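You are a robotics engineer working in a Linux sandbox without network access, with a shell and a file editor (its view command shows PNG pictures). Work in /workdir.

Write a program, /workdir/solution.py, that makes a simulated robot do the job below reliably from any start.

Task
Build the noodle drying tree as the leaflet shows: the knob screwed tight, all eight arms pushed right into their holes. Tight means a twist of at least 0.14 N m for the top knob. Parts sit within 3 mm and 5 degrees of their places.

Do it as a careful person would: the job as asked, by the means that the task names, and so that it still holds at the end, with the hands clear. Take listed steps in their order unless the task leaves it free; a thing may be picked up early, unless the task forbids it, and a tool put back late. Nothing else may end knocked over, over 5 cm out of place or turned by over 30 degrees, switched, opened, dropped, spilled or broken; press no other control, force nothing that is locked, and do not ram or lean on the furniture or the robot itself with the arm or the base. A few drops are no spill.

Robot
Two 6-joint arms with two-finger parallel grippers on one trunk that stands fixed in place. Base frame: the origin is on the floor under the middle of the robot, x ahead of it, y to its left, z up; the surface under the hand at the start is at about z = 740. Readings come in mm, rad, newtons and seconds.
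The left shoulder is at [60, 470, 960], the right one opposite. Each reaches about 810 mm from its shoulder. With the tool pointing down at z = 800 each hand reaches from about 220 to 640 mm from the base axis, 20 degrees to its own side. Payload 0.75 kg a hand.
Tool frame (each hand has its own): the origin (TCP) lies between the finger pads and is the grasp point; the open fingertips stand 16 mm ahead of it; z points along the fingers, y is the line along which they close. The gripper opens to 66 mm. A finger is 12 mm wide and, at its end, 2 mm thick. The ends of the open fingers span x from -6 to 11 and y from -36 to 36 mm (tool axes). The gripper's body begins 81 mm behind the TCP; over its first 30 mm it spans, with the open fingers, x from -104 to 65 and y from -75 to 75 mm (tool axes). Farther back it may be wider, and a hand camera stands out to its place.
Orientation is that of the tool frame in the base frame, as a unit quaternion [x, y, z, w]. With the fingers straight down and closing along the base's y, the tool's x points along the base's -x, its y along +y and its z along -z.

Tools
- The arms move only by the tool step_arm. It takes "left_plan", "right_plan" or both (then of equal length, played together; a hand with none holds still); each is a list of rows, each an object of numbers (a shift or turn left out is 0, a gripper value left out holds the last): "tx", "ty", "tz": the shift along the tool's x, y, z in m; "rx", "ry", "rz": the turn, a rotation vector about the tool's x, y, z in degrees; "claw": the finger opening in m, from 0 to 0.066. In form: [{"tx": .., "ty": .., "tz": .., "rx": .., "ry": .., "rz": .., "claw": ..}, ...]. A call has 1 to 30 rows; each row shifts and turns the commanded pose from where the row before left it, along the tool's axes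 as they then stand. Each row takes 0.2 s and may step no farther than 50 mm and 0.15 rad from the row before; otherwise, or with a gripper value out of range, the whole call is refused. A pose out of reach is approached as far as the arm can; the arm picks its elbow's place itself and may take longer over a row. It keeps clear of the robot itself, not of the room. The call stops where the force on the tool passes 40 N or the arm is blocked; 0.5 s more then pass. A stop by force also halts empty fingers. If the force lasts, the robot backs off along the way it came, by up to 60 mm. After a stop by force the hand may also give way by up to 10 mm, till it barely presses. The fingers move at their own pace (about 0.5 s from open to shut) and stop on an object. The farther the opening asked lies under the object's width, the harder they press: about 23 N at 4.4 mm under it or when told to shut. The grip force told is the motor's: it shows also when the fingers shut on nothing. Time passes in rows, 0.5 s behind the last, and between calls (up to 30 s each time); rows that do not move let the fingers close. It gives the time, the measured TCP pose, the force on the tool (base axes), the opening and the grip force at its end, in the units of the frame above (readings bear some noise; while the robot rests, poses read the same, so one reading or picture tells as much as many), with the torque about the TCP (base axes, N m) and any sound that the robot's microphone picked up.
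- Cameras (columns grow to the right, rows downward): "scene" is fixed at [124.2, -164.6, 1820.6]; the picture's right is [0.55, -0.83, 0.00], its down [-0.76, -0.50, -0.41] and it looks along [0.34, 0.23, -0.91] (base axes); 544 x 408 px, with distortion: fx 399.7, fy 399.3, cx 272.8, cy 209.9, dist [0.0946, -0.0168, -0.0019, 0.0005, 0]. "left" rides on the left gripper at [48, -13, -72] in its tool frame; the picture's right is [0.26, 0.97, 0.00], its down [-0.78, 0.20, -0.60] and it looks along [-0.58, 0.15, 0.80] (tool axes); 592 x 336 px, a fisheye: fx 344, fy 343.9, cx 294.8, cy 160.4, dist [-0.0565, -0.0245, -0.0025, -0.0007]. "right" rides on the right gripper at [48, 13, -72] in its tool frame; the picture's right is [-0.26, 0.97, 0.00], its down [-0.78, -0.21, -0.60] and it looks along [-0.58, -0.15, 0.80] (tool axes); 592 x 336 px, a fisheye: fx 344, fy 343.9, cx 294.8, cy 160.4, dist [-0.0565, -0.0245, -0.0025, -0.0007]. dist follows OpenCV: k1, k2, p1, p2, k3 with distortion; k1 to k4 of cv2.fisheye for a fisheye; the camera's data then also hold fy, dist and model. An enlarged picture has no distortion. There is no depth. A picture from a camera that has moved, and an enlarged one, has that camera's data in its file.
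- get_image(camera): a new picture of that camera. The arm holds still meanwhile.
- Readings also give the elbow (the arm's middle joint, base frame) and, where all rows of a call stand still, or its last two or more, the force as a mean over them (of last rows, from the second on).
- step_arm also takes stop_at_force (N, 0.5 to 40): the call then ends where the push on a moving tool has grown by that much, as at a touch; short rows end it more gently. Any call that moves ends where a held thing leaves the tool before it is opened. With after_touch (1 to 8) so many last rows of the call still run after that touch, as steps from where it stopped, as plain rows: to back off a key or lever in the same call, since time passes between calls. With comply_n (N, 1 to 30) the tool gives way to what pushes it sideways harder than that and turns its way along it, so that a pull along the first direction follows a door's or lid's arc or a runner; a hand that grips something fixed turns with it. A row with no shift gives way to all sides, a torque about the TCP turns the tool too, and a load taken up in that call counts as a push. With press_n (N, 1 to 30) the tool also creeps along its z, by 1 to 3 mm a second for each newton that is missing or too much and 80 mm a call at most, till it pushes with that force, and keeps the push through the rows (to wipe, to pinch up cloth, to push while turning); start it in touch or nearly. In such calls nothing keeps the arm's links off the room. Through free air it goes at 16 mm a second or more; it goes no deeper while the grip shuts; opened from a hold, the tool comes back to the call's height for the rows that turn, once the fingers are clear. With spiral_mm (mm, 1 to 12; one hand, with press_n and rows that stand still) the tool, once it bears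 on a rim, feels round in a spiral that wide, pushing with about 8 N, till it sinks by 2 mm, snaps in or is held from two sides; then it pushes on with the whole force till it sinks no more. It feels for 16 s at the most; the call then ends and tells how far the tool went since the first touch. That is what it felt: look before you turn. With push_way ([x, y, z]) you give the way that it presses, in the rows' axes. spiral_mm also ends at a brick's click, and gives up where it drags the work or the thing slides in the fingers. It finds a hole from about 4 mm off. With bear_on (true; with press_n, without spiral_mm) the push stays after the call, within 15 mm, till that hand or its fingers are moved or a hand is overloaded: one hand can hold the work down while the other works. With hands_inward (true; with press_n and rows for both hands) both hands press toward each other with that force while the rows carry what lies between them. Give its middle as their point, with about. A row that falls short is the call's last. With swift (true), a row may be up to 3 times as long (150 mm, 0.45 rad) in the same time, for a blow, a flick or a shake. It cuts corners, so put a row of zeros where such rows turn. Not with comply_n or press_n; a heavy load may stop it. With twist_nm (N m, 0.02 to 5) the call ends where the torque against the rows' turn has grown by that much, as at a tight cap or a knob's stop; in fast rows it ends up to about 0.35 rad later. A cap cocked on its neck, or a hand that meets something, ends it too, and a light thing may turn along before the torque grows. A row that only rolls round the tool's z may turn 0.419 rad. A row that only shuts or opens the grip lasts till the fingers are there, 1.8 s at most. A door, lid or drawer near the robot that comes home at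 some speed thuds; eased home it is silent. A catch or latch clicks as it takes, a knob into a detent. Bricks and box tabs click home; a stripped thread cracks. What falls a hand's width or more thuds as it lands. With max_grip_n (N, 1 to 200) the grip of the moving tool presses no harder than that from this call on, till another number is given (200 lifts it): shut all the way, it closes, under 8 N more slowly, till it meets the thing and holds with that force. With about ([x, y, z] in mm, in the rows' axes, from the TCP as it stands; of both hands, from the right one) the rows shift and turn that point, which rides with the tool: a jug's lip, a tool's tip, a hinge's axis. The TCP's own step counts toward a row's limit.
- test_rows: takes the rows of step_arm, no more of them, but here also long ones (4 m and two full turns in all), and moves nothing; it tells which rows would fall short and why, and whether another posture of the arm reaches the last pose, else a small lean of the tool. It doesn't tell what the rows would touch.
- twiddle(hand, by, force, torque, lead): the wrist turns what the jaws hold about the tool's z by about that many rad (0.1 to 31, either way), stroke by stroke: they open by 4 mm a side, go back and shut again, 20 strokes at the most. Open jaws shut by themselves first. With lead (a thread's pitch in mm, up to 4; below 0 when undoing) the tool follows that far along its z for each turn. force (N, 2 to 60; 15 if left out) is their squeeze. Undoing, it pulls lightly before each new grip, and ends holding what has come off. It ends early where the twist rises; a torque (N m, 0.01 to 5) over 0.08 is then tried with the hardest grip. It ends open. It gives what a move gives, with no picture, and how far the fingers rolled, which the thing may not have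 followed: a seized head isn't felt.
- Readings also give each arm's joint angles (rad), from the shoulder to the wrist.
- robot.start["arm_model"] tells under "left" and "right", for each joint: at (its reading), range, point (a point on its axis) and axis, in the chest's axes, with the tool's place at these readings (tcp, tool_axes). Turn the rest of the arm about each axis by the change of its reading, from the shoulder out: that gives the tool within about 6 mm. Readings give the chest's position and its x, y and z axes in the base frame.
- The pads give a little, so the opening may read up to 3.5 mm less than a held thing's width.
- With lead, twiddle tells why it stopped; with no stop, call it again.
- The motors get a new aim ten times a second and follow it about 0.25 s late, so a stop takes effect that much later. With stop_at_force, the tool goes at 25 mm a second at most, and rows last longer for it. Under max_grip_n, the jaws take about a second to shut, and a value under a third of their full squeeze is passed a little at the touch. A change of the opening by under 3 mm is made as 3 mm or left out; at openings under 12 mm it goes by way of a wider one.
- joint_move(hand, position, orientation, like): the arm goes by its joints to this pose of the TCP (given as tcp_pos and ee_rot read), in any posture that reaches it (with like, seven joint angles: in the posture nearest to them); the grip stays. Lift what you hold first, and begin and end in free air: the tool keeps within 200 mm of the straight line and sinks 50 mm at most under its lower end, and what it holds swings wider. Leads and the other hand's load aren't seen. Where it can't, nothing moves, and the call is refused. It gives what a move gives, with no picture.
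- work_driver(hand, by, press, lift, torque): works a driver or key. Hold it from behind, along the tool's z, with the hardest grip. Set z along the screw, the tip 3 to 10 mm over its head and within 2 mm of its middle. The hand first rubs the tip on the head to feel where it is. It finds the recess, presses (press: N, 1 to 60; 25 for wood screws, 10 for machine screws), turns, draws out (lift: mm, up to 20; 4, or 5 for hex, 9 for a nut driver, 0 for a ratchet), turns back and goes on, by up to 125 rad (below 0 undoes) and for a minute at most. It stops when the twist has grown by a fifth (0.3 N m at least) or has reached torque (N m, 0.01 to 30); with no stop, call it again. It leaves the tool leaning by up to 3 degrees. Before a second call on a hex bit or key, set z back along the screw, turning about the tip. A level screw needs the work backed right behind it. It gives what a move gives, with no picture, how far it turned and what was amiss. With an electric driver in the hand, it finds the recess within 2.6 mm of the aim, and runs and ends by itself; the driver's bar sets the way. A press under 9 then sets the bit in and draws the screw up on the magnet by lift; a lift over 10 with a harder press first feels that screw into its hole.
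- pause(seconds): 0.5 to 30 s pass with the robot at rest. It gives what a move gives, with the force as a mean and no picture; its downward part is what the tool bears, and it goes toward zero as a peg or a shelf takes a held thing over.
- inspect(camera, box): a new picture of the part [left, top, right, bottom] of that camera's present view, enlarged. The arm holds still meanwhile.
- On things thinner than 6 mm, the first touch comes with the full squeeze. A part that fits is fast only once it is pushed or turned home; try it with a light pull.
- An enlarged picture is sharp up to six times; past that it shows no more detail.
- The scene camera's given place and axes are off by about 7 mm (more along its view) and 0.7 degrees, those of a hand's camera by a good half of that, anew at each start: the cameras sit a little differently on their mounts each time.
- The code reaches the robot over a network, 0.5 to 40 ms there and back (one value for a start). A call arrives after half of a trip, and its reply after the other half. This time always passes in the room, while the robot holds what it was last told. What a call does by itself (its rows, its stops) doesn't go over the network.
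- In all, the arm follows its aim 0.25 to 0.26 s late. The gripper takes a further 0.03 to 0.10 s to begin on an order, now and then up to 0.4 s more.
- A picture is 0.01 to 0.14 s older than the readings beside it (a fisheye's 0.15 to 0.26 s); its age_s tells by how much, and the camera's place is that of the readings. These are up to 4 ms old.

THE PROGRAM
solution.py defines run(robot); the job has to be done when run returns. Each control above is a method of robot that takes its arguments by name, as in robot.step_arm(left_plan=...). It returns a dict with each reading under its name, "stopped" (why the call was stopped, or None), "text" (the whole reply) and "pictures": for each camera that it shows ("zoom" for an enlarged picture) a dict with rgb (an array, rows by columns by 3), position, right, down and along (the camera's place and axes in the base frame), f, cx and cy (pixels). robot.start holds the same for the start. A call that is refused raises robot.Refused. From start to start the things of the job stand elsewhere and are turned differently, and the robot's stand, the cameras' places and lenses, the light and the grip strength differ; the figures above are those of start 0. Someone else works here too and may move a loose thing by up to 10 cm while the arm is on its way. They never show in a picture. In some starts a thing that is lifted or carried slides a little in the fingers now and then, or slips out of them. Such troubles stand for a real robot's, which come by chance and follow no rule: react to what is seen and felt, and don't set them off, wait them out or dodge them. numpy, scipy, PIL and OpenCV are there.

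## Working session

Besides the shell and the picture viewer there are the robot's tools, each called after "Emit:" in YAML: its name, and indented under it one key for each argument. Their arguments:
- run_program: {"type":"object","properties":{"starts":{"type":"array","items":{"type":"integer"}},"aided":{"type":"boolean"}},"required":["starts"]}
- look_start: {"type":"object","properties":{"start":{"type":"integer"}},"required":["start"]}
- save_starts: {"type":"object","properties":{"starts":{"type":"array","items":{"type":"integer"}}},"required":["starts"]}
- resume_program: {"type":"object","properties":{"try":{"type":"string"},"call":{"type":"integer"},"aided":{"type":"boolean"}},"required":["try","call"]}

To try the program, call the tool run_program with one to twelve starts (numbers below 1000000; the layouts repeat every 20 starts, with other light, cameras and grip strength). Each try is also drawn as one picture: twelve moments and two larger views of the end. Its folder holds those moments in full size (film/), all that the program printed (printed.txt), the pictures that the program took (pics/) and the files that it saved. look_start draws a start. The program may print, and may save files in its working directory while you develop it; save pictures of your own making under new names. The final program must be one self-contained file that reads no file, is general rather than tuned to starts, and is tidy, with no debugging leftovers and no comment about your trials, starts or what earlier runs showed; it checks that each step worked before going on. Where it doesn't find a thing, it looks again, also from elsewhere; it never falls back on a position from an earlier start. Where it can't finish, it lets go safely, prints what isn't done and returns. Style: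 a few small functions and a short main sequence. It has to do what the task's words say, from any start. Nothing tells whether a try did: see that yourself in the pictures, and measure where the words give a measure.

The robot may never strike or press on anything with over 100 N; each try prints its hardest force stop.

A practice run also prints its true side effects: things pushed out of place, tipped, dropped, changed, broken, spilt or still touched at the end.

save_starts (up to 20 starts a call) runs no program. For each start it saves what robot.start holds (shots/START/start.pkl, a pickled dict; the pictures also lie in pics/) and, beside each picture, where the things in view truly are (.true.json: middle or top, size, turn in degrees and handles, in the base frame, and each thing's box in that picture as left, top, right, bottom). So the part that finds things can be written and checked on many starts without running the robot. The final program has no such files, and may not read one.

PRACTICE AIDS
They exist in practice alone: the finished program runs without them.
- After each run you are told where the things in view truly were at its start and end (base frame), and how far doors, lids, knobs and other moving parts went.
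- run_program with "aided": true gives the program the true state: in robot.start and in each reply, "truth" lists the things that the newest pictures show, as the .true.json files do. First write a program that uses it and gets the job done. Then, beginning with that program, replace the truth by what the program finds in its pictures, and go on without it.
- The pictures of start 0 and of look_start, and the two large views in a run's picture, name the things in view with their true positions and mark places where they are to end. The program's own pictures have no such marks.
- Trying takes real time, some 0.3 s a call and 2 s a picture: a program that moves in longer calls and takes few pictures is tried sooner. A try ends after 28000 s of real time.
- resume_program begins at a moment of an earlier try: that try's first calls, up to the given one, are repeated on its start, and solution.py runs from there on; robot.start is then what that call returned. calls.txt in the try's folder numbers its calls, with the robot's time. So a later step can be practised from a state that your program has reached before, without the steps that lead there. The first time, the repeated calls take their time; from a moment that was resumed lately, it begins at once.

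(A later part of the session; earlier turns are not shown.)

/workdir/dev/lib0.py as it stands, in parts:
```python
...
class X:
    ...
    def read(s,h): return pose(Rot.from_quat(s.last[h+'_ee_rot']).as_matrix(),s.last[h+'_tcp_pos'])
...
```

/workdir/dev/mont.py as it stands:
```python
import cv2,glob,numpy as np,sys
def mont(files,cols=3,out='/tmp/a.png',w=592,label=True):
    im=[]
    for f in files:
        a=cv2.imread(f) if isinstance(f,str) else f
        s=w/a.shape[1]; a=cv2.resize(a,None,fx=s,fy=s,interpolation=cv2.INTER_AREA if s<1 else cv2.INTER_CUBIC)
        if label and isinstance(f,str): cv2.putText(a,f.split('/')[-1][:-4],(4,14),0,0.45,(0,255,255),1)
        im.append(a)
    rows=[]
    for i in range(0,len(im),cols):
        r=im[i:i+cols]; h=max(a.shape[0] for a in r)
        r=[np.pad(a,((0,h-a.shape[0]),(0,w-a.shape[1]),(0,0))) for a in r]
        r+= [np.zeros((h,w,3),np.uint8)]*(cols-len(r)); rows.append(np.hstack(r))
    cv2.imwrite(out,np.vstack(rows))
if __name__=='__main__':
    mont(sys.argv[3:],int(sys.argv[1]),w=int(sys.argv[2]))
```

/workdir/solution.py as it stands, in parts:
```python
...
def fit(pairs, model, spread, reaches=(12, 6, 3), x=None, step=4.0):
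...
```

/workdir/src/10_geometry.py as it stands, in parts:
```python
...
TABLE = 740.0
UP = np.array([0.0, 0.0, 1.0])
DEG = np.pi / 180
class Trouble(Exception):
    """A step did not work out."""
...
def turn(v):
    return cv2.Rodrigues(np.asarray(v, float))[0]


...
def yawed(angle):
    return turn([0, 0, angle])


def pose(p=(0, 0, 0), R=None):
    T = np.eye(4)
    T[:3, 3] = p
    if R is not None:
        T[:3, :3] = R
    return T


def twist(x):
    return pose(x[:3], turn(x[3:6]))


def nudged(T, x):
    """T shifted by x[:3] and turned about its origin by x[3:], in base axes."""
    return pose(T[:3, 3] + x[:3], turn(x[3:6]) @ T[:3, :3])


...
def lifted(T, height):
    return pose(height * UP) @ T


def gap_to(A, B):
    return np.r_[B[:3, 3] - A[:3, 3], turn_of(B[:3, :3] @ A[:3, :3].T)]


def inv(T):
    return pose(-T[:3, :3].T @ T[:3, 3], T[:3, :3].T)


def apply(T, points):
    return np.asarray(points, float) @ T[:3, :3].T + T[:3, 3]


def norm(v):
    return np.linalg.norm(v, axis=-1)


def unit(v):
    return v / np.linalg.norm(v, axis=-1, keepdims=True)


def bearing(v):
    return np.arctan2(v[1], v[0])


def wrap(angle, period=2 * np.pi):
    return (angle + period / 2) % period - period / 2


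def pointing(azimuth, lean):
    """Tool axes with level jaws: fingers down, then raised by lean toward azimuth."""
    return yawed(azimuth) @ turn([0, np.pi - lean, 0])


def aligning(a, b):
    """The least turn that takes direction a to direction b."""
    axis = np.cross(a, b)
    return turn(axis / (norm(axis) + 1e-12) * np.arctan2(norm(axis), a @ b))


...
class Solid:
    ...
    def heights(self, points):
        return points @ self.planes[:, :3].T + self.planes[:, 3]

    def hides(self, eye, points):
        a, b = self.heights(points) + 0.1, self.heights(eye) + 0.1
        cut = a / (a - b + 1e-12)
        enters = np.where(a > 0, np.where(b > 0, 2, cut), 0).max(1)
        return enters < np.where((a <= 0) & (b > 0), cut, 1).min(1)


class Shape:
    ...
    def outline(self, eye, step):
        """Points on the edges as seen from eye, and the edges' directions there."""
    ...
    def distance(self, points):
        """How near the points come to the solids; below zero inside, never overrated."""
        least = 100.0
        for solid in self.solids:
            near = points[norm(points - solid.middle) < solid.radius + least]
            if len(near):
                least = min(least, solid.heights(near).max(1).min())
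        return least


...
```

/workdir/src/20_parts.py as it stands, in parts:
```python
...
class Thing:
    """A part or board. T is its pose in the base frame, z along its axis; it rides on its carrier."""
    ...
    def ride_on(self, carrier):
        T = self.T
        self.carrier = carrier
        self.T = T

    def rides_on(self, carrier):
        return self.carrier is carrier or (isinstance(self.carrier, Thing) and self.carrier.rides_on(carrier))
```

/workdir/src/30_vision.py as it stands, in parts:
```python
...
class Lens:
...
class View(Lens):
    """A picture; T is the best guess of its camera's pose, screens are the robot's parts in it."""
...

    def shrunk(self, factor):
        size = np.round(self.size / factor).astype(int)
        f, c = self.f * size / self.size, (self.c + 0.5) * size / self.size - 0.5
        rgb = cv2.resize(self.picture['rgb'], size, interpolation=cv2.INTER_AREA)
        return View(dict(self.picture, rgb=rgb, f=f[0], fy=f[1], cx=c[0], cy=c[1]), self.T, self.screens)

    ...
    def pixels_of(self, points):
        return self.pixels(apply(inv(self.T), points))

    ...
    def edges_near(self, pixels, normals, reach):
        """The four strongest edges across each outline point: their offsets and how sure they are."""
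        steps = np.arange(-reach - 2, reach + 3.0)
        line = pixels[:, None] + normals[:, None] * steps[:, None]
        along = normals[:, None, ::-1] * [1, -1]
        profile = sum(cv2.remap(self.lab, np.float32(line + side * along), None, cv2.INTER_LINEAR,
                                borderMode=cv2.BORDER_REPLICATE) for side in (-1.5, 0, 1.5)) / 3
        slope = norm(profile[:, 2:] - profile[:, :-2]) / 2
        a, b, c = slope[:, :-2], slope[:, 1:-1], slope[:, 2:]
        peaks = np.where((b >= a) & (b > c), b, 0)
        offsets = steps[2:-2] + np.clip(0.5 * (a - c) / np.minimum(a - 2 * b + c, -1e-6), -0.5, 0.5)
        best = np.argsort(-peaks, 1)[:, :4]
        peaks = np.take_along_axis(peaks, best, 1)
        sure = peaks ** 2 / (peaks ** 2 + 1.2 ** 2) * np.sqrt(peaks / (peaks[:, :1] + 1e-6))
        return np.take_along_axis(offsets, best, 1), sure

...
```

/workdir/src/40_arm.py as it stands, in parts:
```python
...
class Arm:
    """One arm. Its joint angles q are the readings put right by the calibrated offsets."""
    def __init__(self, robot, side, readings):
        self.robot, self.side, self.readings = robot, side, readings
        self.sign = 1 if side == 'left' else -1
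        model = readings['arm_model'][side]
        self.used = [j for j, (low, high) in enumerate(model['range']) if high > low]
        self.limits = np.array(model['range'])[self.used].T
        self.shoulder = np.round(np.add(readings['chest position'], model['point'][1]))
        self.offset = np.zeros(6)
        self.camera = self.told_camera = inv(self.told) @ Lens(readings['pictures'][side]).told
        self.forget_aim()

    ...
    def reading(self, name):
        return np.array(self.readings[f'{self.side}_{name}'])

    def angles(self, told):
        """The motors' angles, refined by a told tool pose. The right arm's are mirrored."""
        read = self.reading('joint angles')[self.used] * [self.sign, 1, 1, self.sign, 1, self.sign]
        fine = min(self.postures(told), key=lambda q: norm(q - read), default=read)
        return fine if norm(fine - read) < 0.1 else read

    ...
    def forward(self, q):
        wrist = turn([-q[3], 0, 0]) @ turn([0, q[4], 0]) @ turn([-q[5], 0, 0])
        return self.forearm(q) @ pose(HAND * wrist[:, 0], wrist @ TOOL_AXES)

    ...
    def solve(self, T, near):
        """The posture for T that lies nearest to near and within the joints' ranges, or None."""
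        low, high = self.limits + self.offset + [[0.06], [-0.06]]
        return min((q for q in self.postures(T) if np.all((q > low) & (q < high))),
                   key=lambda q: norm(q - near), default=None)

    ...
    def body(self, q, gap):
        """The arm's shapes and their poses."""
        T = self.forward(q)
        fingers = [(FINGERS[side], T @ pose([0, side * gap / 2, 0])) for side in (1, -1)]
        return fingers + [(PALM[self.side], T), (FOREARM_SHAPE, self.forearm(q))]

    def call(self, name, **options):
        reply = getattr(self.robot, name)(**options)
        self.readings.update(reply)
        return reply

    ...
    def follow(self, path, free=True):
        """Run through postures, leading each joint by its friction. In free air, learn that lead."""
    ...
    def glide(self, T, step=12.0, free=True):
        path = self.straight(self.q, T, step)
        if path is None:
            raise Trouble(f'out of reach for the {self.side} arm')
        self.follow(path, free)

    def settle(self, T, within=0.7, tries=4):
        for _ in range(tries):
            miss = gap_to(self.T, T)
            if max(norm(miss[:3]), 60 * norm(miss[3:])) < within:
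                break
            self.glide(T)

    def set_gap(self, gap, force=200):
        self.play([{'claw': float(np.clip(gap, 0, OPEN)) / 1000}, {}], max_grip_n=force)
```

```bash
cd /workdir; cat > dev/lib.py <<'E'
import glob,sys,pickle,json,os
for _f in sorted(glob.glob('/workdir/src/*.py')): exec(compile(open(_f).read(),_f,'exec'))
sys.path.insert(0,'/workdir/dev')
from mont import mont
np.set_printoptions(precision=2,suppress=True,linewidth=170)
def shot(n): return pickle.load(open(f'/workdir/shots/{n}/start.pkl','rb'))
def rect(v,x=(150,1000),y=(-700,750),z=740,res=3):
    X,Y=np.meshgrid(np.arange(x[1],x[0],-res),np.arange(y[1],y[0],-res),indexing='ij')
    p=v.pixels_of(np.stack([X,Y,0*X+z],-1)).astype(np.float32)
    im=cv2.remap(v.picture['rgb'][:,:,::-1].copy(),p,None,cv2.INTER_CUBIC)
    for a in range(200,x[1],100):
        for b in range(-700,y[1],100): cv2.circle(im,(int((y[1]-b)/res),int((x[1]-a)/res)),2 if (b==0 or a==500) else 1,(255,0,0),-1)
    return im
E
python3 - <<'E'
exec(open('/workdir/dev/lib.py').read())
mont([rect(View(shot(n)['pictures']['scene'])) for n in (0,1,2,4,8,9,11,12,17)],3,w=483)
E
```

```text
(no output)
```

View /tmp/a.png

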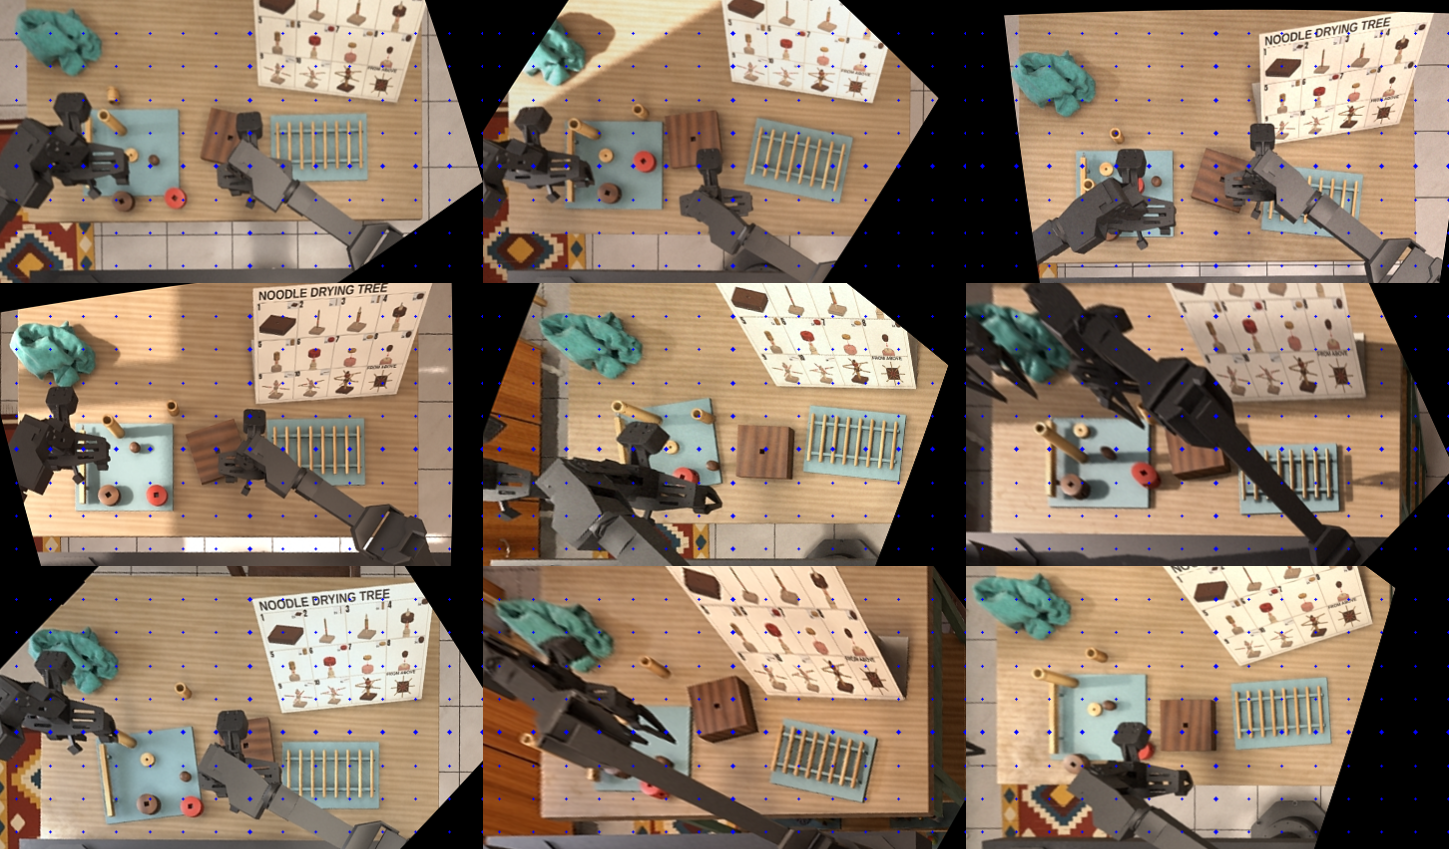

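```bash
cd /workdir
cat > src/50_workshop.py <<'E'

# ---------------------------------------------------------------- the workshop

def spread(mm, degrees):
    """Spreads for a pose; each may be one number or three, in base axes."""
    return np.r_[np.broadcast_to(mm, 3), np.broadcast_to(degrees, 3) * DEG] + 1e-6


class Room:
    """What one arm and its load have to keep clear of, as things stand now."""

    def __init__(self, shop, arm, without=()):
        self.arm, partner = arm, shop.partner(arm)
        self.load = [(t.shape, inv(arm.T) @ t.T) for t in shop.things if t.rides_on(arm)]
        standing = [(t.shape, t.T) for t in shop.things if not t.rides_on(arm) and t not in without] + shop.keep_out
        self.large = [(shape, inv(T)) for shape, T in standing if shape.solids[0].radius > 100]
        self.points = np.vstack([apply(T, shape.skin) for shape, T in standing] + [np.zeros((1, 3))])
        self.partner = np.vstack([apply(T, shape.skin) for shape, T in partner.body(partner.q, partner.gap)])

    def clearance(self, q, gap, loaded=False):
        least, tool = 100.0, self.arm.forward(q)
        for shape, T in self.arm.body(q, gap) + [(shape, tool @ grip) for shape, grip in self.load if loaded]:
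            corners, back = apply(T, shape.corners), inv(T)
            least = min(least, corners[:, 2].min() - TABLE, shape.distance(apply(back, self.points)),
                        shape.distance(apply(back, self.partner)) - 10,
                        *(large.distance(apply(N, corners)) for large, N in self.large))
        return least

    def route(self, goal):
        """Postures between which the arm can swing to the goal, or None."""
        arm, start, gap = self.arm, self.arm.q, self.arm.gap
        ends = self.clearance(start, gap, True), self.clearance(goal, gap, True)

        def is_free(path):
            legs = [between(arm, a, b, 20) for a, b in zip(path, path[1:])]
            steps = [q for leg in legs for q in leg]
            return all(self.clearance(steps[k], gap, True) > min(25, ends[0] - 2 + 3 * k, ends[1] - 2 + 3 * (len(steps) - 1 - k))
                       for k in sorted(range(len(steps)), key=lambda k: k % 5))

        def aside(q, shift):
            T = arm.forward(q)
            inward = unit((arm.shoulder - T[:3, 3]) * [1, 1, 0])
            return arm.solve(pose(shift[0] * UP + shift[1] * inward - shift[2] * T[:3, 2]) @ T, q)

        shifts = [(0, 0, 0), (70, 0, 0), (0, 0, 70), (150, 40, 0), (60, 0, 120), (230, 100, 0), (100, 180, 0), (280, 200, 0)]
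        for a, b in sorted(itertools.product(shifts, shifts), key=lambda pair: norm(pair).sum()):
            path = [start, aside(start, a), aside(goal, b), goal]
            if all(q is not None for q in path) and is_free(path):
                return path
        return None


def between(arm, a, b, step):
    """Postures from a to b, about step apart at the tool."""
    ways = [gap_to(arm.forward(a + (b - a) * s), arm.forward(a + (b - a) * (s + 0.25))) for s in (0, 0.25, 0.5, 0.75)]
    length = max(sum(max(norm(way[:3]), 250 * norm(way[3:])) for way in ways), 150 * np.abs(b - a).max())
    count = int(np.ceil(length / step - 0.01))
    return [a + (b - a) * (k + 1) / count for k in range(count)]


class Workshop:
    """The two arms and what is known of the things on the table."""

    def __init__(self, robot):
        self.robot, readings = robot, dict(robot.start)
        self.left, self.right = Arm(robot, 'left', readings), Arm(robot, 'right', readings)
        self.things, self.keep_out = [], []

    def partner(self, arm):
        return self.right if arm is self.left else self.left

    def all(self, kind):
        return [thing for thing in self.things if thing.kind == kind]

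    def __getitem__(self, kind):
        return self.all(kind)[0]

    def travel(self, arm, goal):
        """Swing the arm to a posture by a free way."""
        route = Room(self, arm).route(goal)
        if route is None:
            raise Trouble(f'no free way for the {arm.side} arm')
        steps = [q for a, b in zip(route, route[1:]) for q in between(arm, a, b, 6)]
        if steps:
            eased = 0.5 - 0.5 * np.cos(np.linspace(0, np.pi, len(steps) // 4 + 3)[1:])
            arm.follow([steps[k] for k in np.round(eased * (len(steps) - 1)).astype(int)])

    def look(self, arm, points=None):
        """A view from the arm's camera, enlarged around the points if there are any."""
        if points is None:
            picture = self.robot.get_image(camera=arm.side)['pictures'][arm.side]
        else:
            window = Lens(arm.picture).window(apply(inv(arm.T @ arm.camera), points))
            picture = self.robot.inspect(camera=arm.side, box=window)['pictures']['zoom']
        view = View(picture)
        view.arm, view.angles, view.gap = arm, arm.angles(view.told @ inv(arm.told_camera)), arm.gap
        view.T = arm.forward(view.angles + arm.offset) @ arm.camera
        view.screens = [(shape, inv(view.T) @ T) for a in (self.left, self.right) for shape, T in a.body(a.q, a.gap)]
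        return view

    def refine(self, views, loose, shaky=(), reaches=(12, 8, 5, 3, 2)):
        """Fit the poses of the loose things {thing: spread}, and of the shaky views' cameras.

        Returns, for each thing, the least share of its outline that a view found an edge for.
        """
        things, shaky = list(loose), list(shaky)
        poses = [thing.T for thing in things]
        for view in views:
            view.screens = view.screens + [(t.shape, inv(view.T) @ t.T) for t in self.things if t not in loose]

        def model(x):
            x = x.reshape(-1, 6)
            cameras = [inv(nudged(v.T, x[len(things) + shaky.index(v)]) if v in shaky else v.T) for v in views]
            placed = [nudged(T, dx) for T, dx in zip(poses, x)]
            return [camera @ T for camera in cameras for T in placed]

        spreads = np.concatenate([*loose.values()] + [spread(1.5, 0.3)] * len(shaky))
        x, found, count = fit([(v, t.shape) for v in views for t in things], model, spreads, reaches)
        for thing, T, dx in zip(things, poses, x.reshape(-1, 6)):
            thing.T = nudged(T, dx)
        for view, dx in zip(shaky, x.reshape(-1, 6)[len(things):]):
            view.T = nudged(view.T, dx)
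        found = np.where(count > 10, found, np.inf).reshape(len(views), -1).min(0)
        return dict(zip(things, np.where(found > 1, 0, found)))

    def sees(self, arm, eye, points):
        """The share of the points that nothing but their own part hides from the eye."""
        partner = self.partner(arm)
        seen = np.ones(len(points), bool)
        for shape, T in partner.body(partner.q, partner.gap) + [(t.shape, t.T) for t in self.things]:
            for solid in shape.solids:
                local = apply(inv(T), points)
                seen &= ~solid.hides(apply(inv(T), eye), local) | (solid.heights(local).max(1) < 0)
        return seen.mean()

    def watch(self, arm, point, sights):
        """Bring the arm's camera to look at a point by the first of the sights that is free.

        A sight is the azimuth in which the camera looks, how steeply it looks down, and its distance.
        """
        room = Room(self, arm)
        for azimuth, dip, distance in sights:
            along = yawed(azimuth) @ [np.cos(dip), 0, -np.sin(dip)]
            eye = point - distance * along
            for roll in (0, 0.5, -0.5):
                R = turn(roll * along) @ pointing(azimuth, np.pi / 2 - dip) @ aligning(arm.camera[:3, 2], UP)
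                q = arm.solve(pose(eye - R @ arm.camera[:3, 3], R), arm.q)
                if (q is not None and abs(q[4]) > 0.2 and room.clearance(q, arm.gap, True) > 20
                        and self.sees(arm, eye, point + 12 * np.r_[np.eye(3), -np.eye(3)]) > 0.6 and room.route(q)):
                    return self.travel(arm, q)
        raise Trouble(f'no place for the {arm.side} camera')
E
python3 - <<'E'
p='/workdir/src/40_arm.py'; s=open(p).read()
s=s.replace("""        self.camera = self.told_camera = inv(self.told) @ Lens(readings['pictures'][side]).told
""","""        self.picture = readings['pictures'][side]
        self.camera = self.told_camera = inv(self.told) @ Lens(self.picture).told
""")
open(p,'w').write(s)
p='/workdir/src/10_geometry.py'; s=open(p).read()
s=s.replace('''        least = 100.0
        for solid in self.solids:
            near = points[norm(points - solid.middle) < solid.radius + least]
''','''        least = 40.0
        for solid in self.solids:
            away = points - solid.middle
            near = points[np.einsum('ij,ij->i', away, away) < (solid.radius + max(least, 0)) ** 2]
''')
open(p,'w').write(s)
E
cat > dev/hooks.py <<'E'

# ======== development hooks (never part of the final program)
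import pickle, time, os, traceback
np.set_printoptions(precision=2, suppress=True, linewidth=170)
NAMES = {'weighted tree base': 'base', 'square post': 'post', 'thick washer': 'washer', 'top knob': 'knob', 'dowel arm': 'dowel'}
class Counted:
    def __init__(self, robot, n=0):
        self._r, self.n, self.start, self.Refused, self.last_truth = robot, n, robot.start, robot.Refused, robot.start.get('truth')
    def __getattr__(self, name):
        f = getattr(self._r, name)
        def g(**kw):
            self.n += 1
            r = f(**kw)
            if r.get('truth'): self.last_truth = r['truth']
            return r
        return g
SHOP = []
class _P(pickle.Pickler):
    def persistent_id(self, o):
        if isinstance(o, Counted): return 'robot'
        if isinstance(o, type) and o.__name__ in globals() and globals()[o.__name__] is o and o.__name__ in ('Workshop','Arm','Thing','View','Lens','Shape','Solid','Job'): return 'cls:' + o.__name__
        for k, v in SHAPES.items():
            if o is v: return 'shape:' + k
        if o is FOREARM_SHAPE: return 'g:FOREARM_SHAPE'
        for k in (1,-1):
            if o is FINGERS[k]: return 'e:FINGERS[%d]'%k
        for k in PALM:
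            if o is PALM[k]: return 'e:PALM[%r]'%k
class _U(pickle.Unpickler):
    def persistent_load(self, pid):
        if pid == 'robot': return self.robot
        a, b = pid.split(':')
        return SHAPES[b] if a == 'shape' else eval(b) if a=='e' else globals()[b]
def dump(obj, name):
    with open(name, 'wb') as f: _P(f).dump(obj)
def load(name, robot=None):
    with open(name, 'rb') as f:
        u = _U(f); u.robot = robot; return u.load()
def checkpoint(shop, name):
    shop.n_calls = shop.robot.n
    dump(shop, f'cp_{name}.pkl'); print(f'CHECKPOINT {name} at call {shop.robot.n} t={shop.left.readings["time_s"]:.0f} cpu={time.process_time():.0f}')
def resume(robot, run, name):
    robot = Counted(robot); shop = load(f'/workdir/runs/{run}/cp_{name}.pkl', robot); robot.n = shop.n_calls; SHOP[:] = [shop]
    return shop
def true_things(truth):
    out = []
    for t in truth:
        n = NAMES.get(t['name'], t['name']); a = np.radians(t['yaw']); c = np.array(t['centre'], float)
        if n not in SHAPES: continue
        if n == 'dowel': c[2] = 762.5; out.append(Thing(n, pose(c, yawed(a) @ turn([0, np.pi / 2, 0]))))
        elif n == 'post':
            out.append(Thing(n, pose(c, yawed(a + np.pi / 2) @ turn([0, np.pi / 2, 0]))))
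            out.append(Thing('parts board', pose(c + yawed(a + np.pi / 2) @ [-3, -115, -21], yawed(a + np.pi / 2))))
        else:
            if n == 'washer': c[2] = t['foot_top_z'][0] + 4.5
            out.append(Thing(n, pose(c, yawed(a))))
    D = np.array([t.at for t in out if t.kind == 'dowel'])
    if len(D) > 1:
        d = D[D[:, 1].argmax()] - D[D[:, 1].argmin()]
        out.append(Thing('dowel board', pose([*D.mean(0)[:2], 744], yawed(bearing(d) - np.pi / 2))))
    return out
def show_truth(shop, *kinds, look=True):
    T = shop.robot.get_image(camera='scene').get('truth', []) if look else shop.robot.last_truth or []
    for t in T:
        if NAMES.get(t['name'], t['name']) in kinds: print('   TRUTH', t['name'], t['centre'], 'yaw', t['yaw'], 'tilt', t['tilt'], t['foot_top_z'])
def draw(view, things, scale=1, color=(0, 255, 0)):
    im = cv2.resize(view.picture['rgb'][:, :, ::-1].copy(), None, fx=scale, fy=scale, interpolation=cv2.INTER_CUBIC)
    items = [(t.shape, inv(view.T) @ t.T) if isinstance(t, Thing) else t for t in things]
    for s, M in items:
        for u in (view.outline(s, M, [i for i in items if i[0] is not s or i[1] is not M], 6.0 / scale)[1] + 0.5) * scale - 0.5:
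            cv2.circle(im, tuple((u * 16).round().astype(int)), 10, color, -1, cv2.LINE_AA, 4)
    return im
def dbg(shop, views, things, tag=''):
    os.makedirs('dbg', exist_ok=True)
    for k, v in enumerate(views): cv2.imwrite(f'dbg/{shop.robot.n:04d}_{k}{tag}.jpg', draw(v, things), [1, 90])
def ps(T): return f'{T[:3,3]} z{T[:3,2]} yaw {np.degrees(bearing(T[:3,0])):.1f}'
def gs(g): return f'{g[:3]} {np.degrees(g[3:])}'
E
cat > dev/build.sh <<'E'
#!/bin/bash
# no argument: the final program; else with hooks and an experiment file
cd /workdir
if [ -z "$1" ]; then cat src/*.py > solution.py; else cat src/*.py dev/hooks.py "$@" > solution.py; fi
python3 -m py_compile solution.py && rm -rf __pycache__ && wc -l solution.py
E
chmod +x dev/build.sh; echo "exec(compile(open('/workdir/dev/hooks.py').read(),'hooks','exec'))" >> dev/lib.py
cat > dev/x1.py <<'E'
def setup4(robot):
    shop = Workshop(Counted(robot)); L, R = shop.left, shop.right
    L.offset=np.radians([0.14,-0.17,0.28,-0.28,-0.71,0.99]); L.camera=twist(np.r_[-4.97,1.71,2.19,np.radians([-0.06,-0.28,-0.02])])@L.told_camera
    R.offset=np.radians([0.31,-1.17,1.64,-1.94,-2.37,-1.39]); R.camera=twist(np.r_[6.43,0.74,-5.07,np.radians([-0.3,-0.29,0.])])@R.told_camera
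    shop.things = true_things(pickle.load(open('/workdir/runs/006_start4/log.pkl','rb'))['log'][0]['truth'])
    return shop
def goto(shop, arm, T):
    q = arm.solve(T, arm.q); assert q is not None, T
    shop.travel(arm, q)
def run(robot):
    shop = setup4(robot); L, R = shop.left, shop.right
    post, base = shop['post'], shop['base']
    goto(shop, R, pose([330,-330,1000], pointing(.3,0)))
    # grasp: tool leaning toward the post's foot
    G = pose([0,0,-114.5+68], pointing(0, 68*DEG))   # in the post's frame: x points down when lying
    print(ps(post.T @ G))
    pre = post.T @ G @ pose([0,0,-60])
    goto(shop, L, pre); print('miss', gs(gap_to(L.T, pre))); L.settle(pre); print('miss', gs(gap_to(L.T, pre)))
    v = shop.look(L); T0 = post.T
    print(shop.refine([v], {post: spread([2,2,.5],[.3,.3,2]), shop['parts board']: spread([2,2,.5],[.3,.3,2])}), gs(gap_to(T0, post.T))); dbg(shop,[v],shop.things)
    L.set_gap(34)
    L.glide(post.T @ G @ pose([0,0,-15])); print('miss', gs(gap_to(L.T, post.T @ G @ pose([0,0,-15]))))
    L.glide(post.T @ G, 6); print('miss', gs(gap_to(L.T, post.T @ G)))
    L.settle(post.T @ G); print('miss', gs(gap_to(L.T, post.T @ G)))
    L.set_gap(0); print('gap', L.gap, L.reading('grip_force'), 'miss', gs(gap_to(L.T, post.T @ G)))
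    post.ride_on(L)
    L.glide(lifted(L.T, 60))
    v = shop.look(L); dbg(shop,[v],[post])
    # upright over the base
    az = bearing(base.at - L.shoulder); yaw = az + wrap(bearing(base.T[:3,0]) - az, np.pi/2)
    target = pose(base.at + [0,0,16+114.5+12], yawed(yaw))
    goto(shop, L, lifted(target, 30) @ inv(post.place)); print(L.q)
    L.glide(target @ inv(post.place)); L.settle(target @ inv(post.place))
    P = base.at + [0,0,26]
    shop.watch(R, P, [(yaw + a*DEG, d*DEG, 200) for a in (110,100,120,90,80) for d in (30,40,50)]); print(R.q, ps(R.T))
    R.call('pause', seconds=0.5)
    pts = P + 40*np.r_[np.eye(3),-np.eye(3)]
    vs = [shop.look(R, pts), shop.look(R), shop.look(L), shop.look(L, pts)]
    dbg(shop, vs, [post, base], 'a')
    dump((shop,vs), 'v1.pkl')
    T0, T1 = post.T, base.T
    print(shop.refine(vs, {post: spread(3,3), base: spread([2,2,1],[.2,.2,2])}, vs[:2]), gs(gap_to(T0, post.T)), gs(gap_to(T1, base.T)))
    dbg(shop, vs, [post, base], 'b')
    show_truth(shop, 'post', 'base')
    checkpoint(shop, 'post')
E
dev/build.sh dev/x1.py
```

```text
890 solution.py
```

Emit:
run_program:
  starts: [4]
  aided: true

```text
start 4: the program ran to its end; ended at 35 s after 23 calls; force stops 0; side effects: hw tree post is still touched; picture: runs/008_start4/film.png
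truly, at the start (base frame, mm): weighted tree base middle [475.0, 81.0, 756.0], turned -72.0 degrees; square post middle [438.0, 475.0, 765.0], turned -90.0 degrees; long sleeve middle [534.0, 373.0, 798.0], turned 19.0 degrees; dark hub middle [347.0, 398.0, 760.0], turned -56.0 degrees; short sleeve middle [603.0, 213.0, 760.0], turned -155.0 degrees; red hub middle [347.0, 259.0, 760.0], turned -84.0 degrees; thick washer middle [457.0, 528.0, 744.0], turned 23.0 degrees; dowel arm middle [478.0, -88.0, 762.0], turned 1.0 degrees; dowel arm middle [479.0, -123.0, 762.0], turned 1.0 degrees; dowel arm middle [479.0, -158.0, 762.0], turned 1.0 degrees; dowel arm middle [480.0, -193.0, 762.0], turned 1.0 degrees; dowel arm middle [481.0, -228.0, 762.0], turned 1.0 degrees; dowel arm middle [481.0, -263.0, 762.0], turned 1.0 degrees; dowel arm middle [482.0, -298.0, 762.0], turned 1.0 degrees; dowel arm middle [482.0, -333.0, 762.0], turned 1.0 degrees; top knob middle [487.0, 323.0, 762.0], turned -6.0 degrees
truly, at the end (base frame, mm): weighted tree base middle [475.0, 81.0, 756.0], turned -72.0 degrees; square post middle [474.0, 81.0, 899.0], turned -162.0 degrees; long sleeve middle [534.0, 373.0, 798.0], turned 19.0 degrees; dark hub middle [347.0, 398.0, 760.0], turned -56.0 degrees; short sleeve middle [603.0, 213.0, 760.0], turned -155.0 degrees; red hub middle [347.0, 259.0, 760.0], turned -84.0 degrees; thick washer middle [457.0, 528.0, 744.0], turned 23.0 degrees; dowel arm middle [478.0, -88.0, 762.0], turned 1.0 degrees; dowel arm middle [479.0, -123.0, 762.0], turned 1.0 degrees; dowel arm middle [479.0, -158.0, 762.0], turned 1.0 degrees; dowel arm middle [480.0, -193.0, 762.0], turned 1.0 degrees; dowel arm middle [481.0, -228.0, 762.0], turned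 1.0 degrees; dowel arm middle [481.0, -263.0, 762.0], turned 1.0 degrees; dowel arm middle [482.0, -298.0, 762.0], turned 1.0 degrees; dowel arm middle [482.0, -333.0, 762.0], turned 1.0 degrees; top knob middle [487.0, 323.0, 762.0], turned -6.0 degrees
[391.5 475.  765. ] z[-0.37  0.   -0.93] yaw 180.0
miss [-0.51 -0.98  1.58] [-0.09  0.11  0.24]
miss [0.6  0.32 0.1 ] [ 0.09 -0.36 -0.03]
{<<run_path>.Thing object at 0x7f7a2ce3d6d0>: np.float64(0.0), <<run_path>.Thing object at 0x7f7a2ce3d810>: np.float64(0.0)} [0. 0. 0.] [0. 0. 0.]
miss [ 1.88 -0.18  2.58] [ 0.05 -0.36 -0.34]
miss [-0.04  0.13  0.74] [ 0.11 -0.25 -0.11]
miss [ 0.15  0.14 -0.27] [0.02 0.22 0.03]
gap 12.9 33.1 miss [ 0.25  0.44 -0.37] [0.04 0.22 0.14]
[ 0.54  0.58  1.83 -1.16 -0.73  0.72]
[-0.87  0.7   1.45 -0.71  0.49  0.07] [396.46  28.05 829.72] z[ 0.11  0.61 -0.78] yaw -163.2
{<<run_path>.Thing object at 0x7f7a2ce3d6d0>: np.float64(0.0), <<run_path>.Thing object at 0x7f7a2d3fe900>: np.float64(0.0)} [0. 0. 0.] [0. 0. 0.] [0. 0. 0.] [0. 0. 0.]
   TRUTH weighted tree base [475.0, 81.0, 756.0] yaw -72.0 tilt 0 [740.0, 772.0]
   TRUTH square post [474.0, 81.0, 899.0] yaw -162.0 tilt 0 [785.0, 1014.0]
CHECKPOINT post at call 23 t=35 cpu=2
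```

```bash
cd /workdir; python3 - <<'E'
p='/workdir/src/50_workshop.py'; s=open(p).read()
s=s.replace("""        view.screens = [(shape, inv(view.T) @ T) for a in (self.left, self.right) for shape, T in a.body(a.q, a.gap)]
""","""        partner = self.partner(arm)
        bodies = arm.body(view.angles + arm.offset, arm.gap)[:2] + partner.body(partner.q, partner.gap)
        view.screens = [(shape, inv(view.T) @ T) for shape, T in bodies]
""")
open(p,'w').write(s)
E
python3 - <<'E'
exec(open('/workdir/dev/lib.py').read())
shop,vs=load('runs/008_start4/v1.pkl')
post,base=shop['post'],shop['base']
for v in vs: v.screens=v.screens[:2]+v.screens[4:] if v.arm.side=='left' else v.screens[:6]
a=[draw(v,[post,base]) for v in vs]
T0,T1=post.T,base.T; t=time.time()
print(shop.refine(vs, {post: spread(3,3), base: spread([2,2,1],[.2,.2,2])}, vs[:2]).values(), gs(gap_to(T0, post.T)), gs(gap_to(T1, base.T)),time.time()-t)
print(ps(post.T),ps(base.T))
b=[draw(v,[post,base]) for v in vs]
mont([b[0],b[3],b[1],b[2]],2,w=700)
E
```

```text
dict_values([np.float64(0.07528669478041618), np.float64(0.73507133676514)]) [-2.27  2.94 -1.92] [ 0.52 -0.07  3.07] [-2.19  2.28  0.38] [0.08 0.08 0.6 ] 0.13648390769958496
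[473.62  83.47 896.68] z[-0.   -0.01  1.  ] yaw -69.0 [472.81  83.28 756.38] z[ 0. -0.  1.] yaw -71.4
```

View /tmp/a.png

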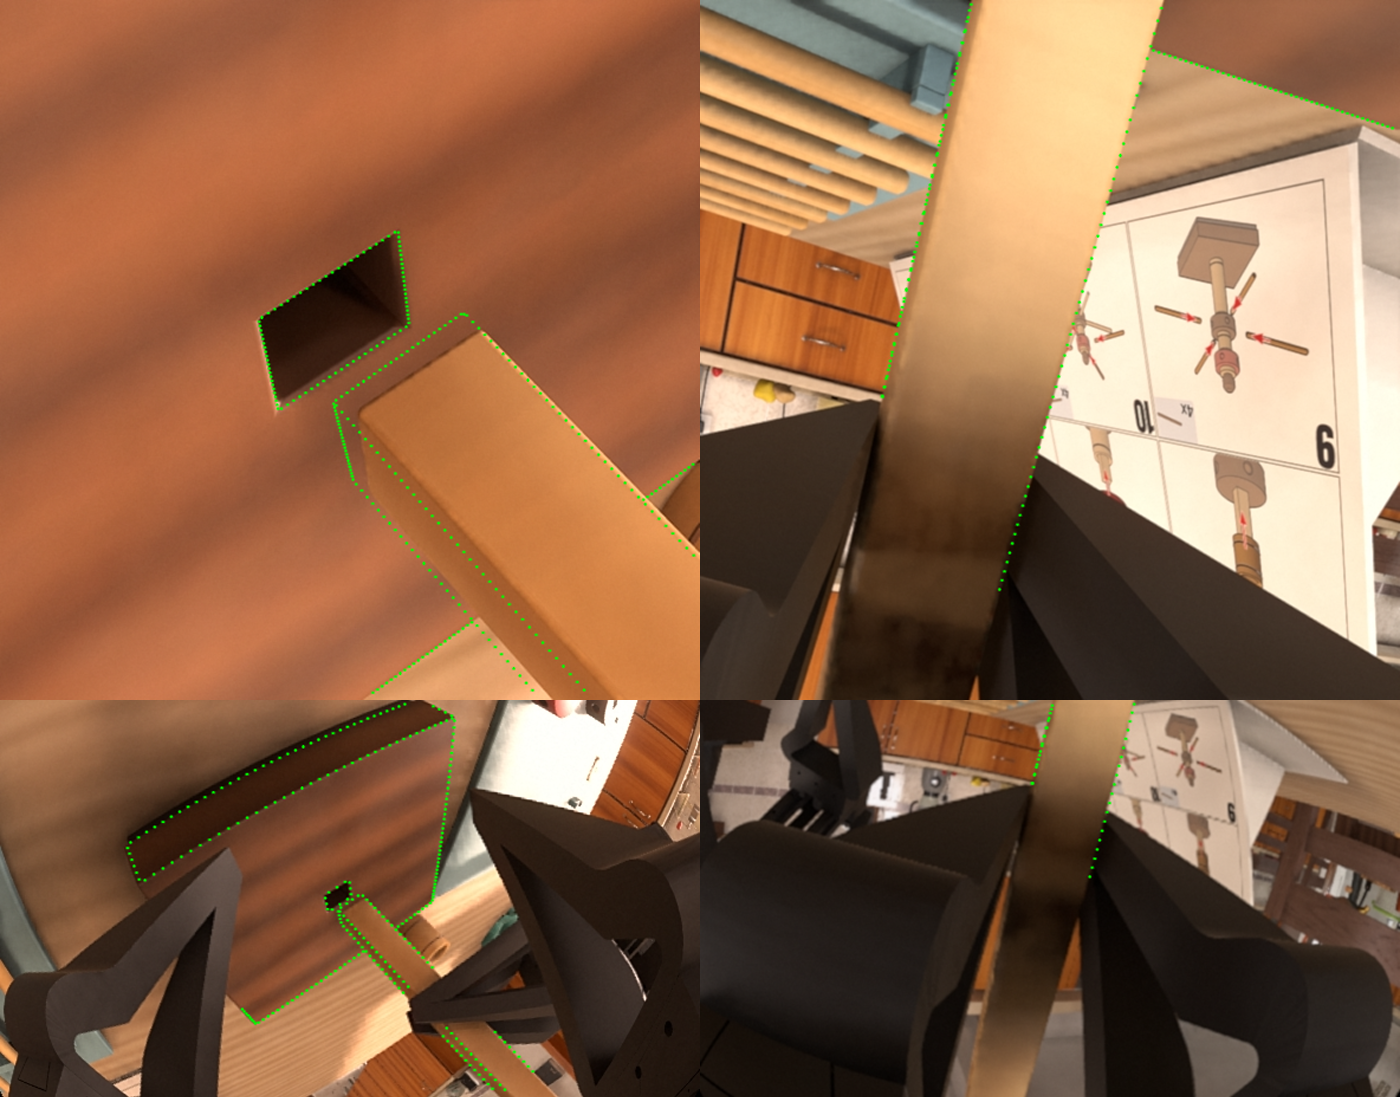

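```bash
cd /workdir; python3 - <<'E'
p='/workdir/src/50_workshop.py'; s=open(p).read()
s=s.replace("def refine(self, views, loose, shaky=(), reaches=(12, 8, 5, 3, 2)):","def refine(self, views, loose, shaky=(), reach=6.0):")
s=s.replace("""        x, found, count = fit([(v, t.shape) for v in views for t in things], model, spreads, reaches)
""","""        x = None
        for grain, reaches in (reach / 10, (10, 7, 5)), (reach / 25, (7, 4)), (reach / 60, (5, 3, 2.5)):
            coarse = [v.shrunk(grain * v.f[0] / max(norm(v.T[:3, 3] - poses[0][:3, 3]), 80)) for v in views]
            x, found, count = fit([(v, t.shape) for v in coarse for t in things], model, spreads, reaches, x)
""")
open(p,'w').write(s)
p='/workdir/src/30_vision.py'; s=open(p).read()
s=s.replace("""    def shrunk(self, factor):
""","""    def shrunk(self, factor):
        if factor < 1.2:
            return self
""").replace("steps = np.arange(-reach - 2, reach + 3.0)","steps = np.arange(-np.ceil(reach) - 2, np.ceil(reach) + 3)")
open(p,'w').write(s)
E
python3 - <<'E'
exec(open('/workdir/dev/lib.py').read())
shop,vs=load('runs/008_start4/v1.pkl')
post,base=shop['post'],shop['base']
for v in vs: v.screens=v.screens[:2]+v.screens[4:] if v.arm.side=='left' else v.screens[:6]
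T0,T1=post.T,base.T; t=time.time()
print(shop.refine([vs[0],vs[2]], {post: spread(3,3), base: spread([2,2,1],[.2,.2,2])}, vs[:1]).values(), gs(gap_to(T0, post.T)), gs(gap_to(T1, base.T)),time.time()-t)
print(ps(post.T),ps(base.T))
b=[draw(v,[post,base]) for v in vs]
mont([b[0],b[2]],2,w=700)
E
```

```text
dict_values([np.float64(0.7171576975569125), np.float64(0.7584111432209346)]) [-1.53  0.69 -1.6 ] [-0.06 -0.6   0.05] [-6.02 -5.59  1.98] [-0.02  0.36  0.5 ] 0.18094658851623535
[474.36  81.22 897.  ] z[-0.01  0.    1.  ] yaw -72.0 [468.98  75.41 757.98] z[0.01 0.   1.  ] yaw -71.5
```

View /tmp/a.png

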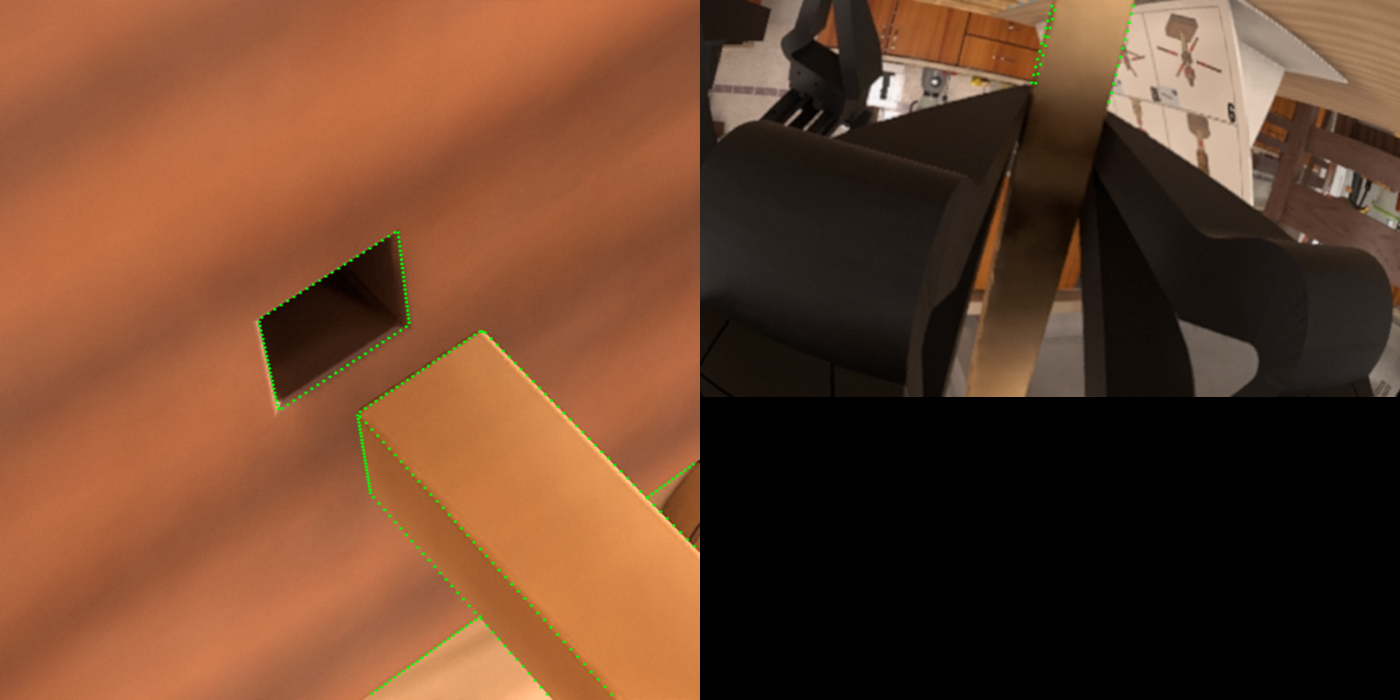

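```bash
cd /workdir; cat > dev/xlib.py <<'E'
def goto(shop, arm, T):
    q = arm.solve(T, arm.q); assert q is not None, T
    shop.travel(arm, q)
def around(P, r): return P + r*np.r_[np.eye(3),-np.eye(3)]
def compare(shop, arm, loose, P, azs, dips=(30,40,50,20), r=45, tag='', dist=200):
    O = shop.partner(arm); vs = []
    for az in azs:
        shop.watch(O, P, [(az + a*DEG, d*DEG, dist) for a in (0,10,-10,20,-20) for d in dips])
        O.call('pause', seconds=0.5); print('   holder', arm.T[:3,3], 'observer az', np.degrees(bearing((O.T@O.camera)[:3,2])).round())
        vs.append(shop.look(O, around(P, r)))
    vs.append(shop.look(arm))
    dump((shop, vs), f'v_{tag}.pkl')
    T0 = [t.T for t in loose]
    f = shop.refine(vs, loose, vs[:-1])
    for t, T in zip(loose, T0): print('   ', t.kind, '%.2f' % f[t], gs(gap_to(T, t.T)), ps(t.T))
    dbg(shop, vs, list(loose), tag)
    return vs
E
cat > dev/x2.py <<'E'
def run(robot):
    shop = resume(robot, '008_start4', 'post'); L, R = shop.left, shop.right
    post, base = shop['post'], shop['base']
    P = base.at + [0,0,26]
    compare(shop, L, {post: spread(3,3), base: spread([2,2,1],[.2,.2,2])}, P, (55*DEG, -5*DEG+ 130*DEG), tag='post')
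    yaw = bearing(post.T[:3,0]); yaw += wrap(bearing(base.T[:3,0]) - yaw, np.pi/2)
    def at(h): return pose(base.at + [0,0,16+114.5+h], yawed(yaw)) @ inv(post.place)
    L.glide(at(3)); L.settle(at(3), 0.4); print('miss', gs(gap_to(L.T, at(3))))
    for h in (0,-3,-6,-10,-15,-20,-25,-30,-34):
        L.glide(at(h), 3, free=False); print(h, 'miss', gs(gap_to(L.T, at(h))), L.reading('ft_force'), L.gap)
    shop.look(R, around(P, 45))
    show_truth(shop, 'post', 'base')
    checkpoint(shop, 'in')
E
dev/build.sh dev/xlib.py dev/x2.py; tail -3 runs/008_start4/calls.txt
```

```text
882 solution.py
21 35.3 s get_image
22 35.3 s inspect
23 35.5 s get_image
```

Emit:
resume_program:
  try: "008_start4"
  call: 23
  aided: true

```text
start 4: the program ran to its end; ended at 60 s after 21 calls; force stops 0; side effects: hw tree post is still touched; picture: runs/009_start4/film.png
truly, at the start (base frame, mm): weighted tree base middle [475.0, 81.0, 756.0], turned -72.0 degrees; square post middle [438.0, 475.0, 765.0], turned -90.0 degrees; long sleeve middle [534.0, 373.0, 798.0], turned 19.0 degrees; dark hub middle [347.0, 398.0, 760.0], turned -56.0 degrees; short sleeve middle [603.0, 213.0, 760.0], turned -155.0 degrees; red hub middle [347.0, 259.0, 760.0], turned -84.0 degrees; thick washer middle [457.0, 528.0, 744.0], turned 23.0 degrees; dowel arm middle [478.0, -88.0, 762.0], turned 1.0 degrees; dowel arm middle [479.0, -123.0, 762.0], turned 1.0 degrees; dowel arm middle [479.0, -158.0, 762.0], turned 1.0 degrees; dowel arm middle [480.0, -193.0, 762.0], turned 1.0 degrees; dowel arm middle [481.0, -228.0, 762.0], turned 1.0 degrees; dowel arm middle [481.0, -263.0, 762.0], turned 1.0 degrees; dowel arm middle [482.0, -298.0, 762.0], turned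 1.0 degrees; dowel arm middle [482.0, -333.0, 762.0], turned 1.0 degrees; top knob middle [487.0, 323.0, 762.0], turned -6.0 degrees
truly, at the end (base frame, mm): weighted tree base middle [475.0, 81.0, 756.0], turned -72.0 degrees; square post middle [478.0, 79.0, 863.0], turned -162.0 degrees; long sleeve middle [534.0, 373.0, 798.0], turned 19.0 degrees; dark hub middle [347.0, 398.0, 760.0], turned -56.0 degrees; short sleeve middle [603.0, 213.0, 760.0], turned -155.0 degrees; red hub middle [347.0, 259.0, 760.0], turned -84.0 degrees; thick washer middle [457.0, 528.0, 744.0], turned 23.0 degrees; dowel arm middle [478.0, -88.0, 762.0], turned 1.0 degrees; dowel arm middle [479.0, -123.0, 762.0], turned 1.0 degrees; dowel arm middle [479.0, -158.0, 762.0], turned 1.0 degrees; dowel arm middle [480.0, -193.0, 762.0], turned 1.0 degrees; dowel arm middle [481.0, -228.0, 762.0], turned 1.0 degrees; dowel arm middle [481.0, -263.0, 762.0], turned 1.0 degrees; dowel arm middle [482.0, -298.0, 762.0], turned 1.0 degrees; dowel arm middle [482.0, -333.0, 762.0], turned 1.0 degrees; top knob middle [487.0, 323.0, 762.0], turned -6.0 degrees
   holder [475.81  80.29 851.94] observer az 55.0
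   holder [476.01  80.19 851.54] observer az 115.0
    post 0.55 [-1.98  1.4   1.57] [0.66 0.07 1.03] [474.52  81.53 899.86] z[ 0.   -0.01  1.  ] yaw -71.1
    base 0.60 [-0.78  2.11 -0.37] [ 0.05 -0.12  0.29] [474.22  83.11 755.63] z[-0. -0.  1.] yaw -71.7
miss [-0.04  0.05  0.09] [0.2  0.13 0.01]
0 miss [0.17 0.16 0.19] [-0.09 -0.3   0.18] [-9.7  5.7  4.9] 12.9
-3 miss [-0.15  0.26 -0.54] [-0.08  0.02  0.05] [ 0.3 -1.4  4.1] 12.9
-6 miss [-0.26  0.06 -1.15] [ 0.07 -0.09  0.15] [-8.   3.8  6.4] 12.9
-10 miss [-0.39  0.37 -0.19] [ 0.07 -0.16 -0.11] [-8.3  4.5  5.9] 12.9
-15 miss [-0.3   0.17 -1.11] [ 0.03 -0.16  0.18] [-9.   3.4  7.1] 12.9
-20 miss [-0.34  0.39  1.05] [-0.06 -0.24 -0.07] [-8.4  4.9  6.5] 12.9
-25 miss [-0.55  0.68 -2.17] [ 0.26 -0.13  0.17] [-10.    5.1   9.2] 12.9
-30 miss [-1.37  1.78 -7.09] [ 0.76  0.06 -0.11] [-11.3   8.8  13. ] 12.9
-34 miss [ -1.97   2.27 -10.81] [1.2  0.34 0.05] [-14.1  11.2  14. ] 12.9
   TRUTH weighted tree base [475.0, 81.0, 756.0] yaw -72.0 tilt 0 [740.0, 772.0]
   TRUTH square post [478.0, 79.0, 863.0] yaw -162.0 tilt 2 [748.0, 977.0]
CHECKPOINT in at call 44 t=60 cpu=1
```

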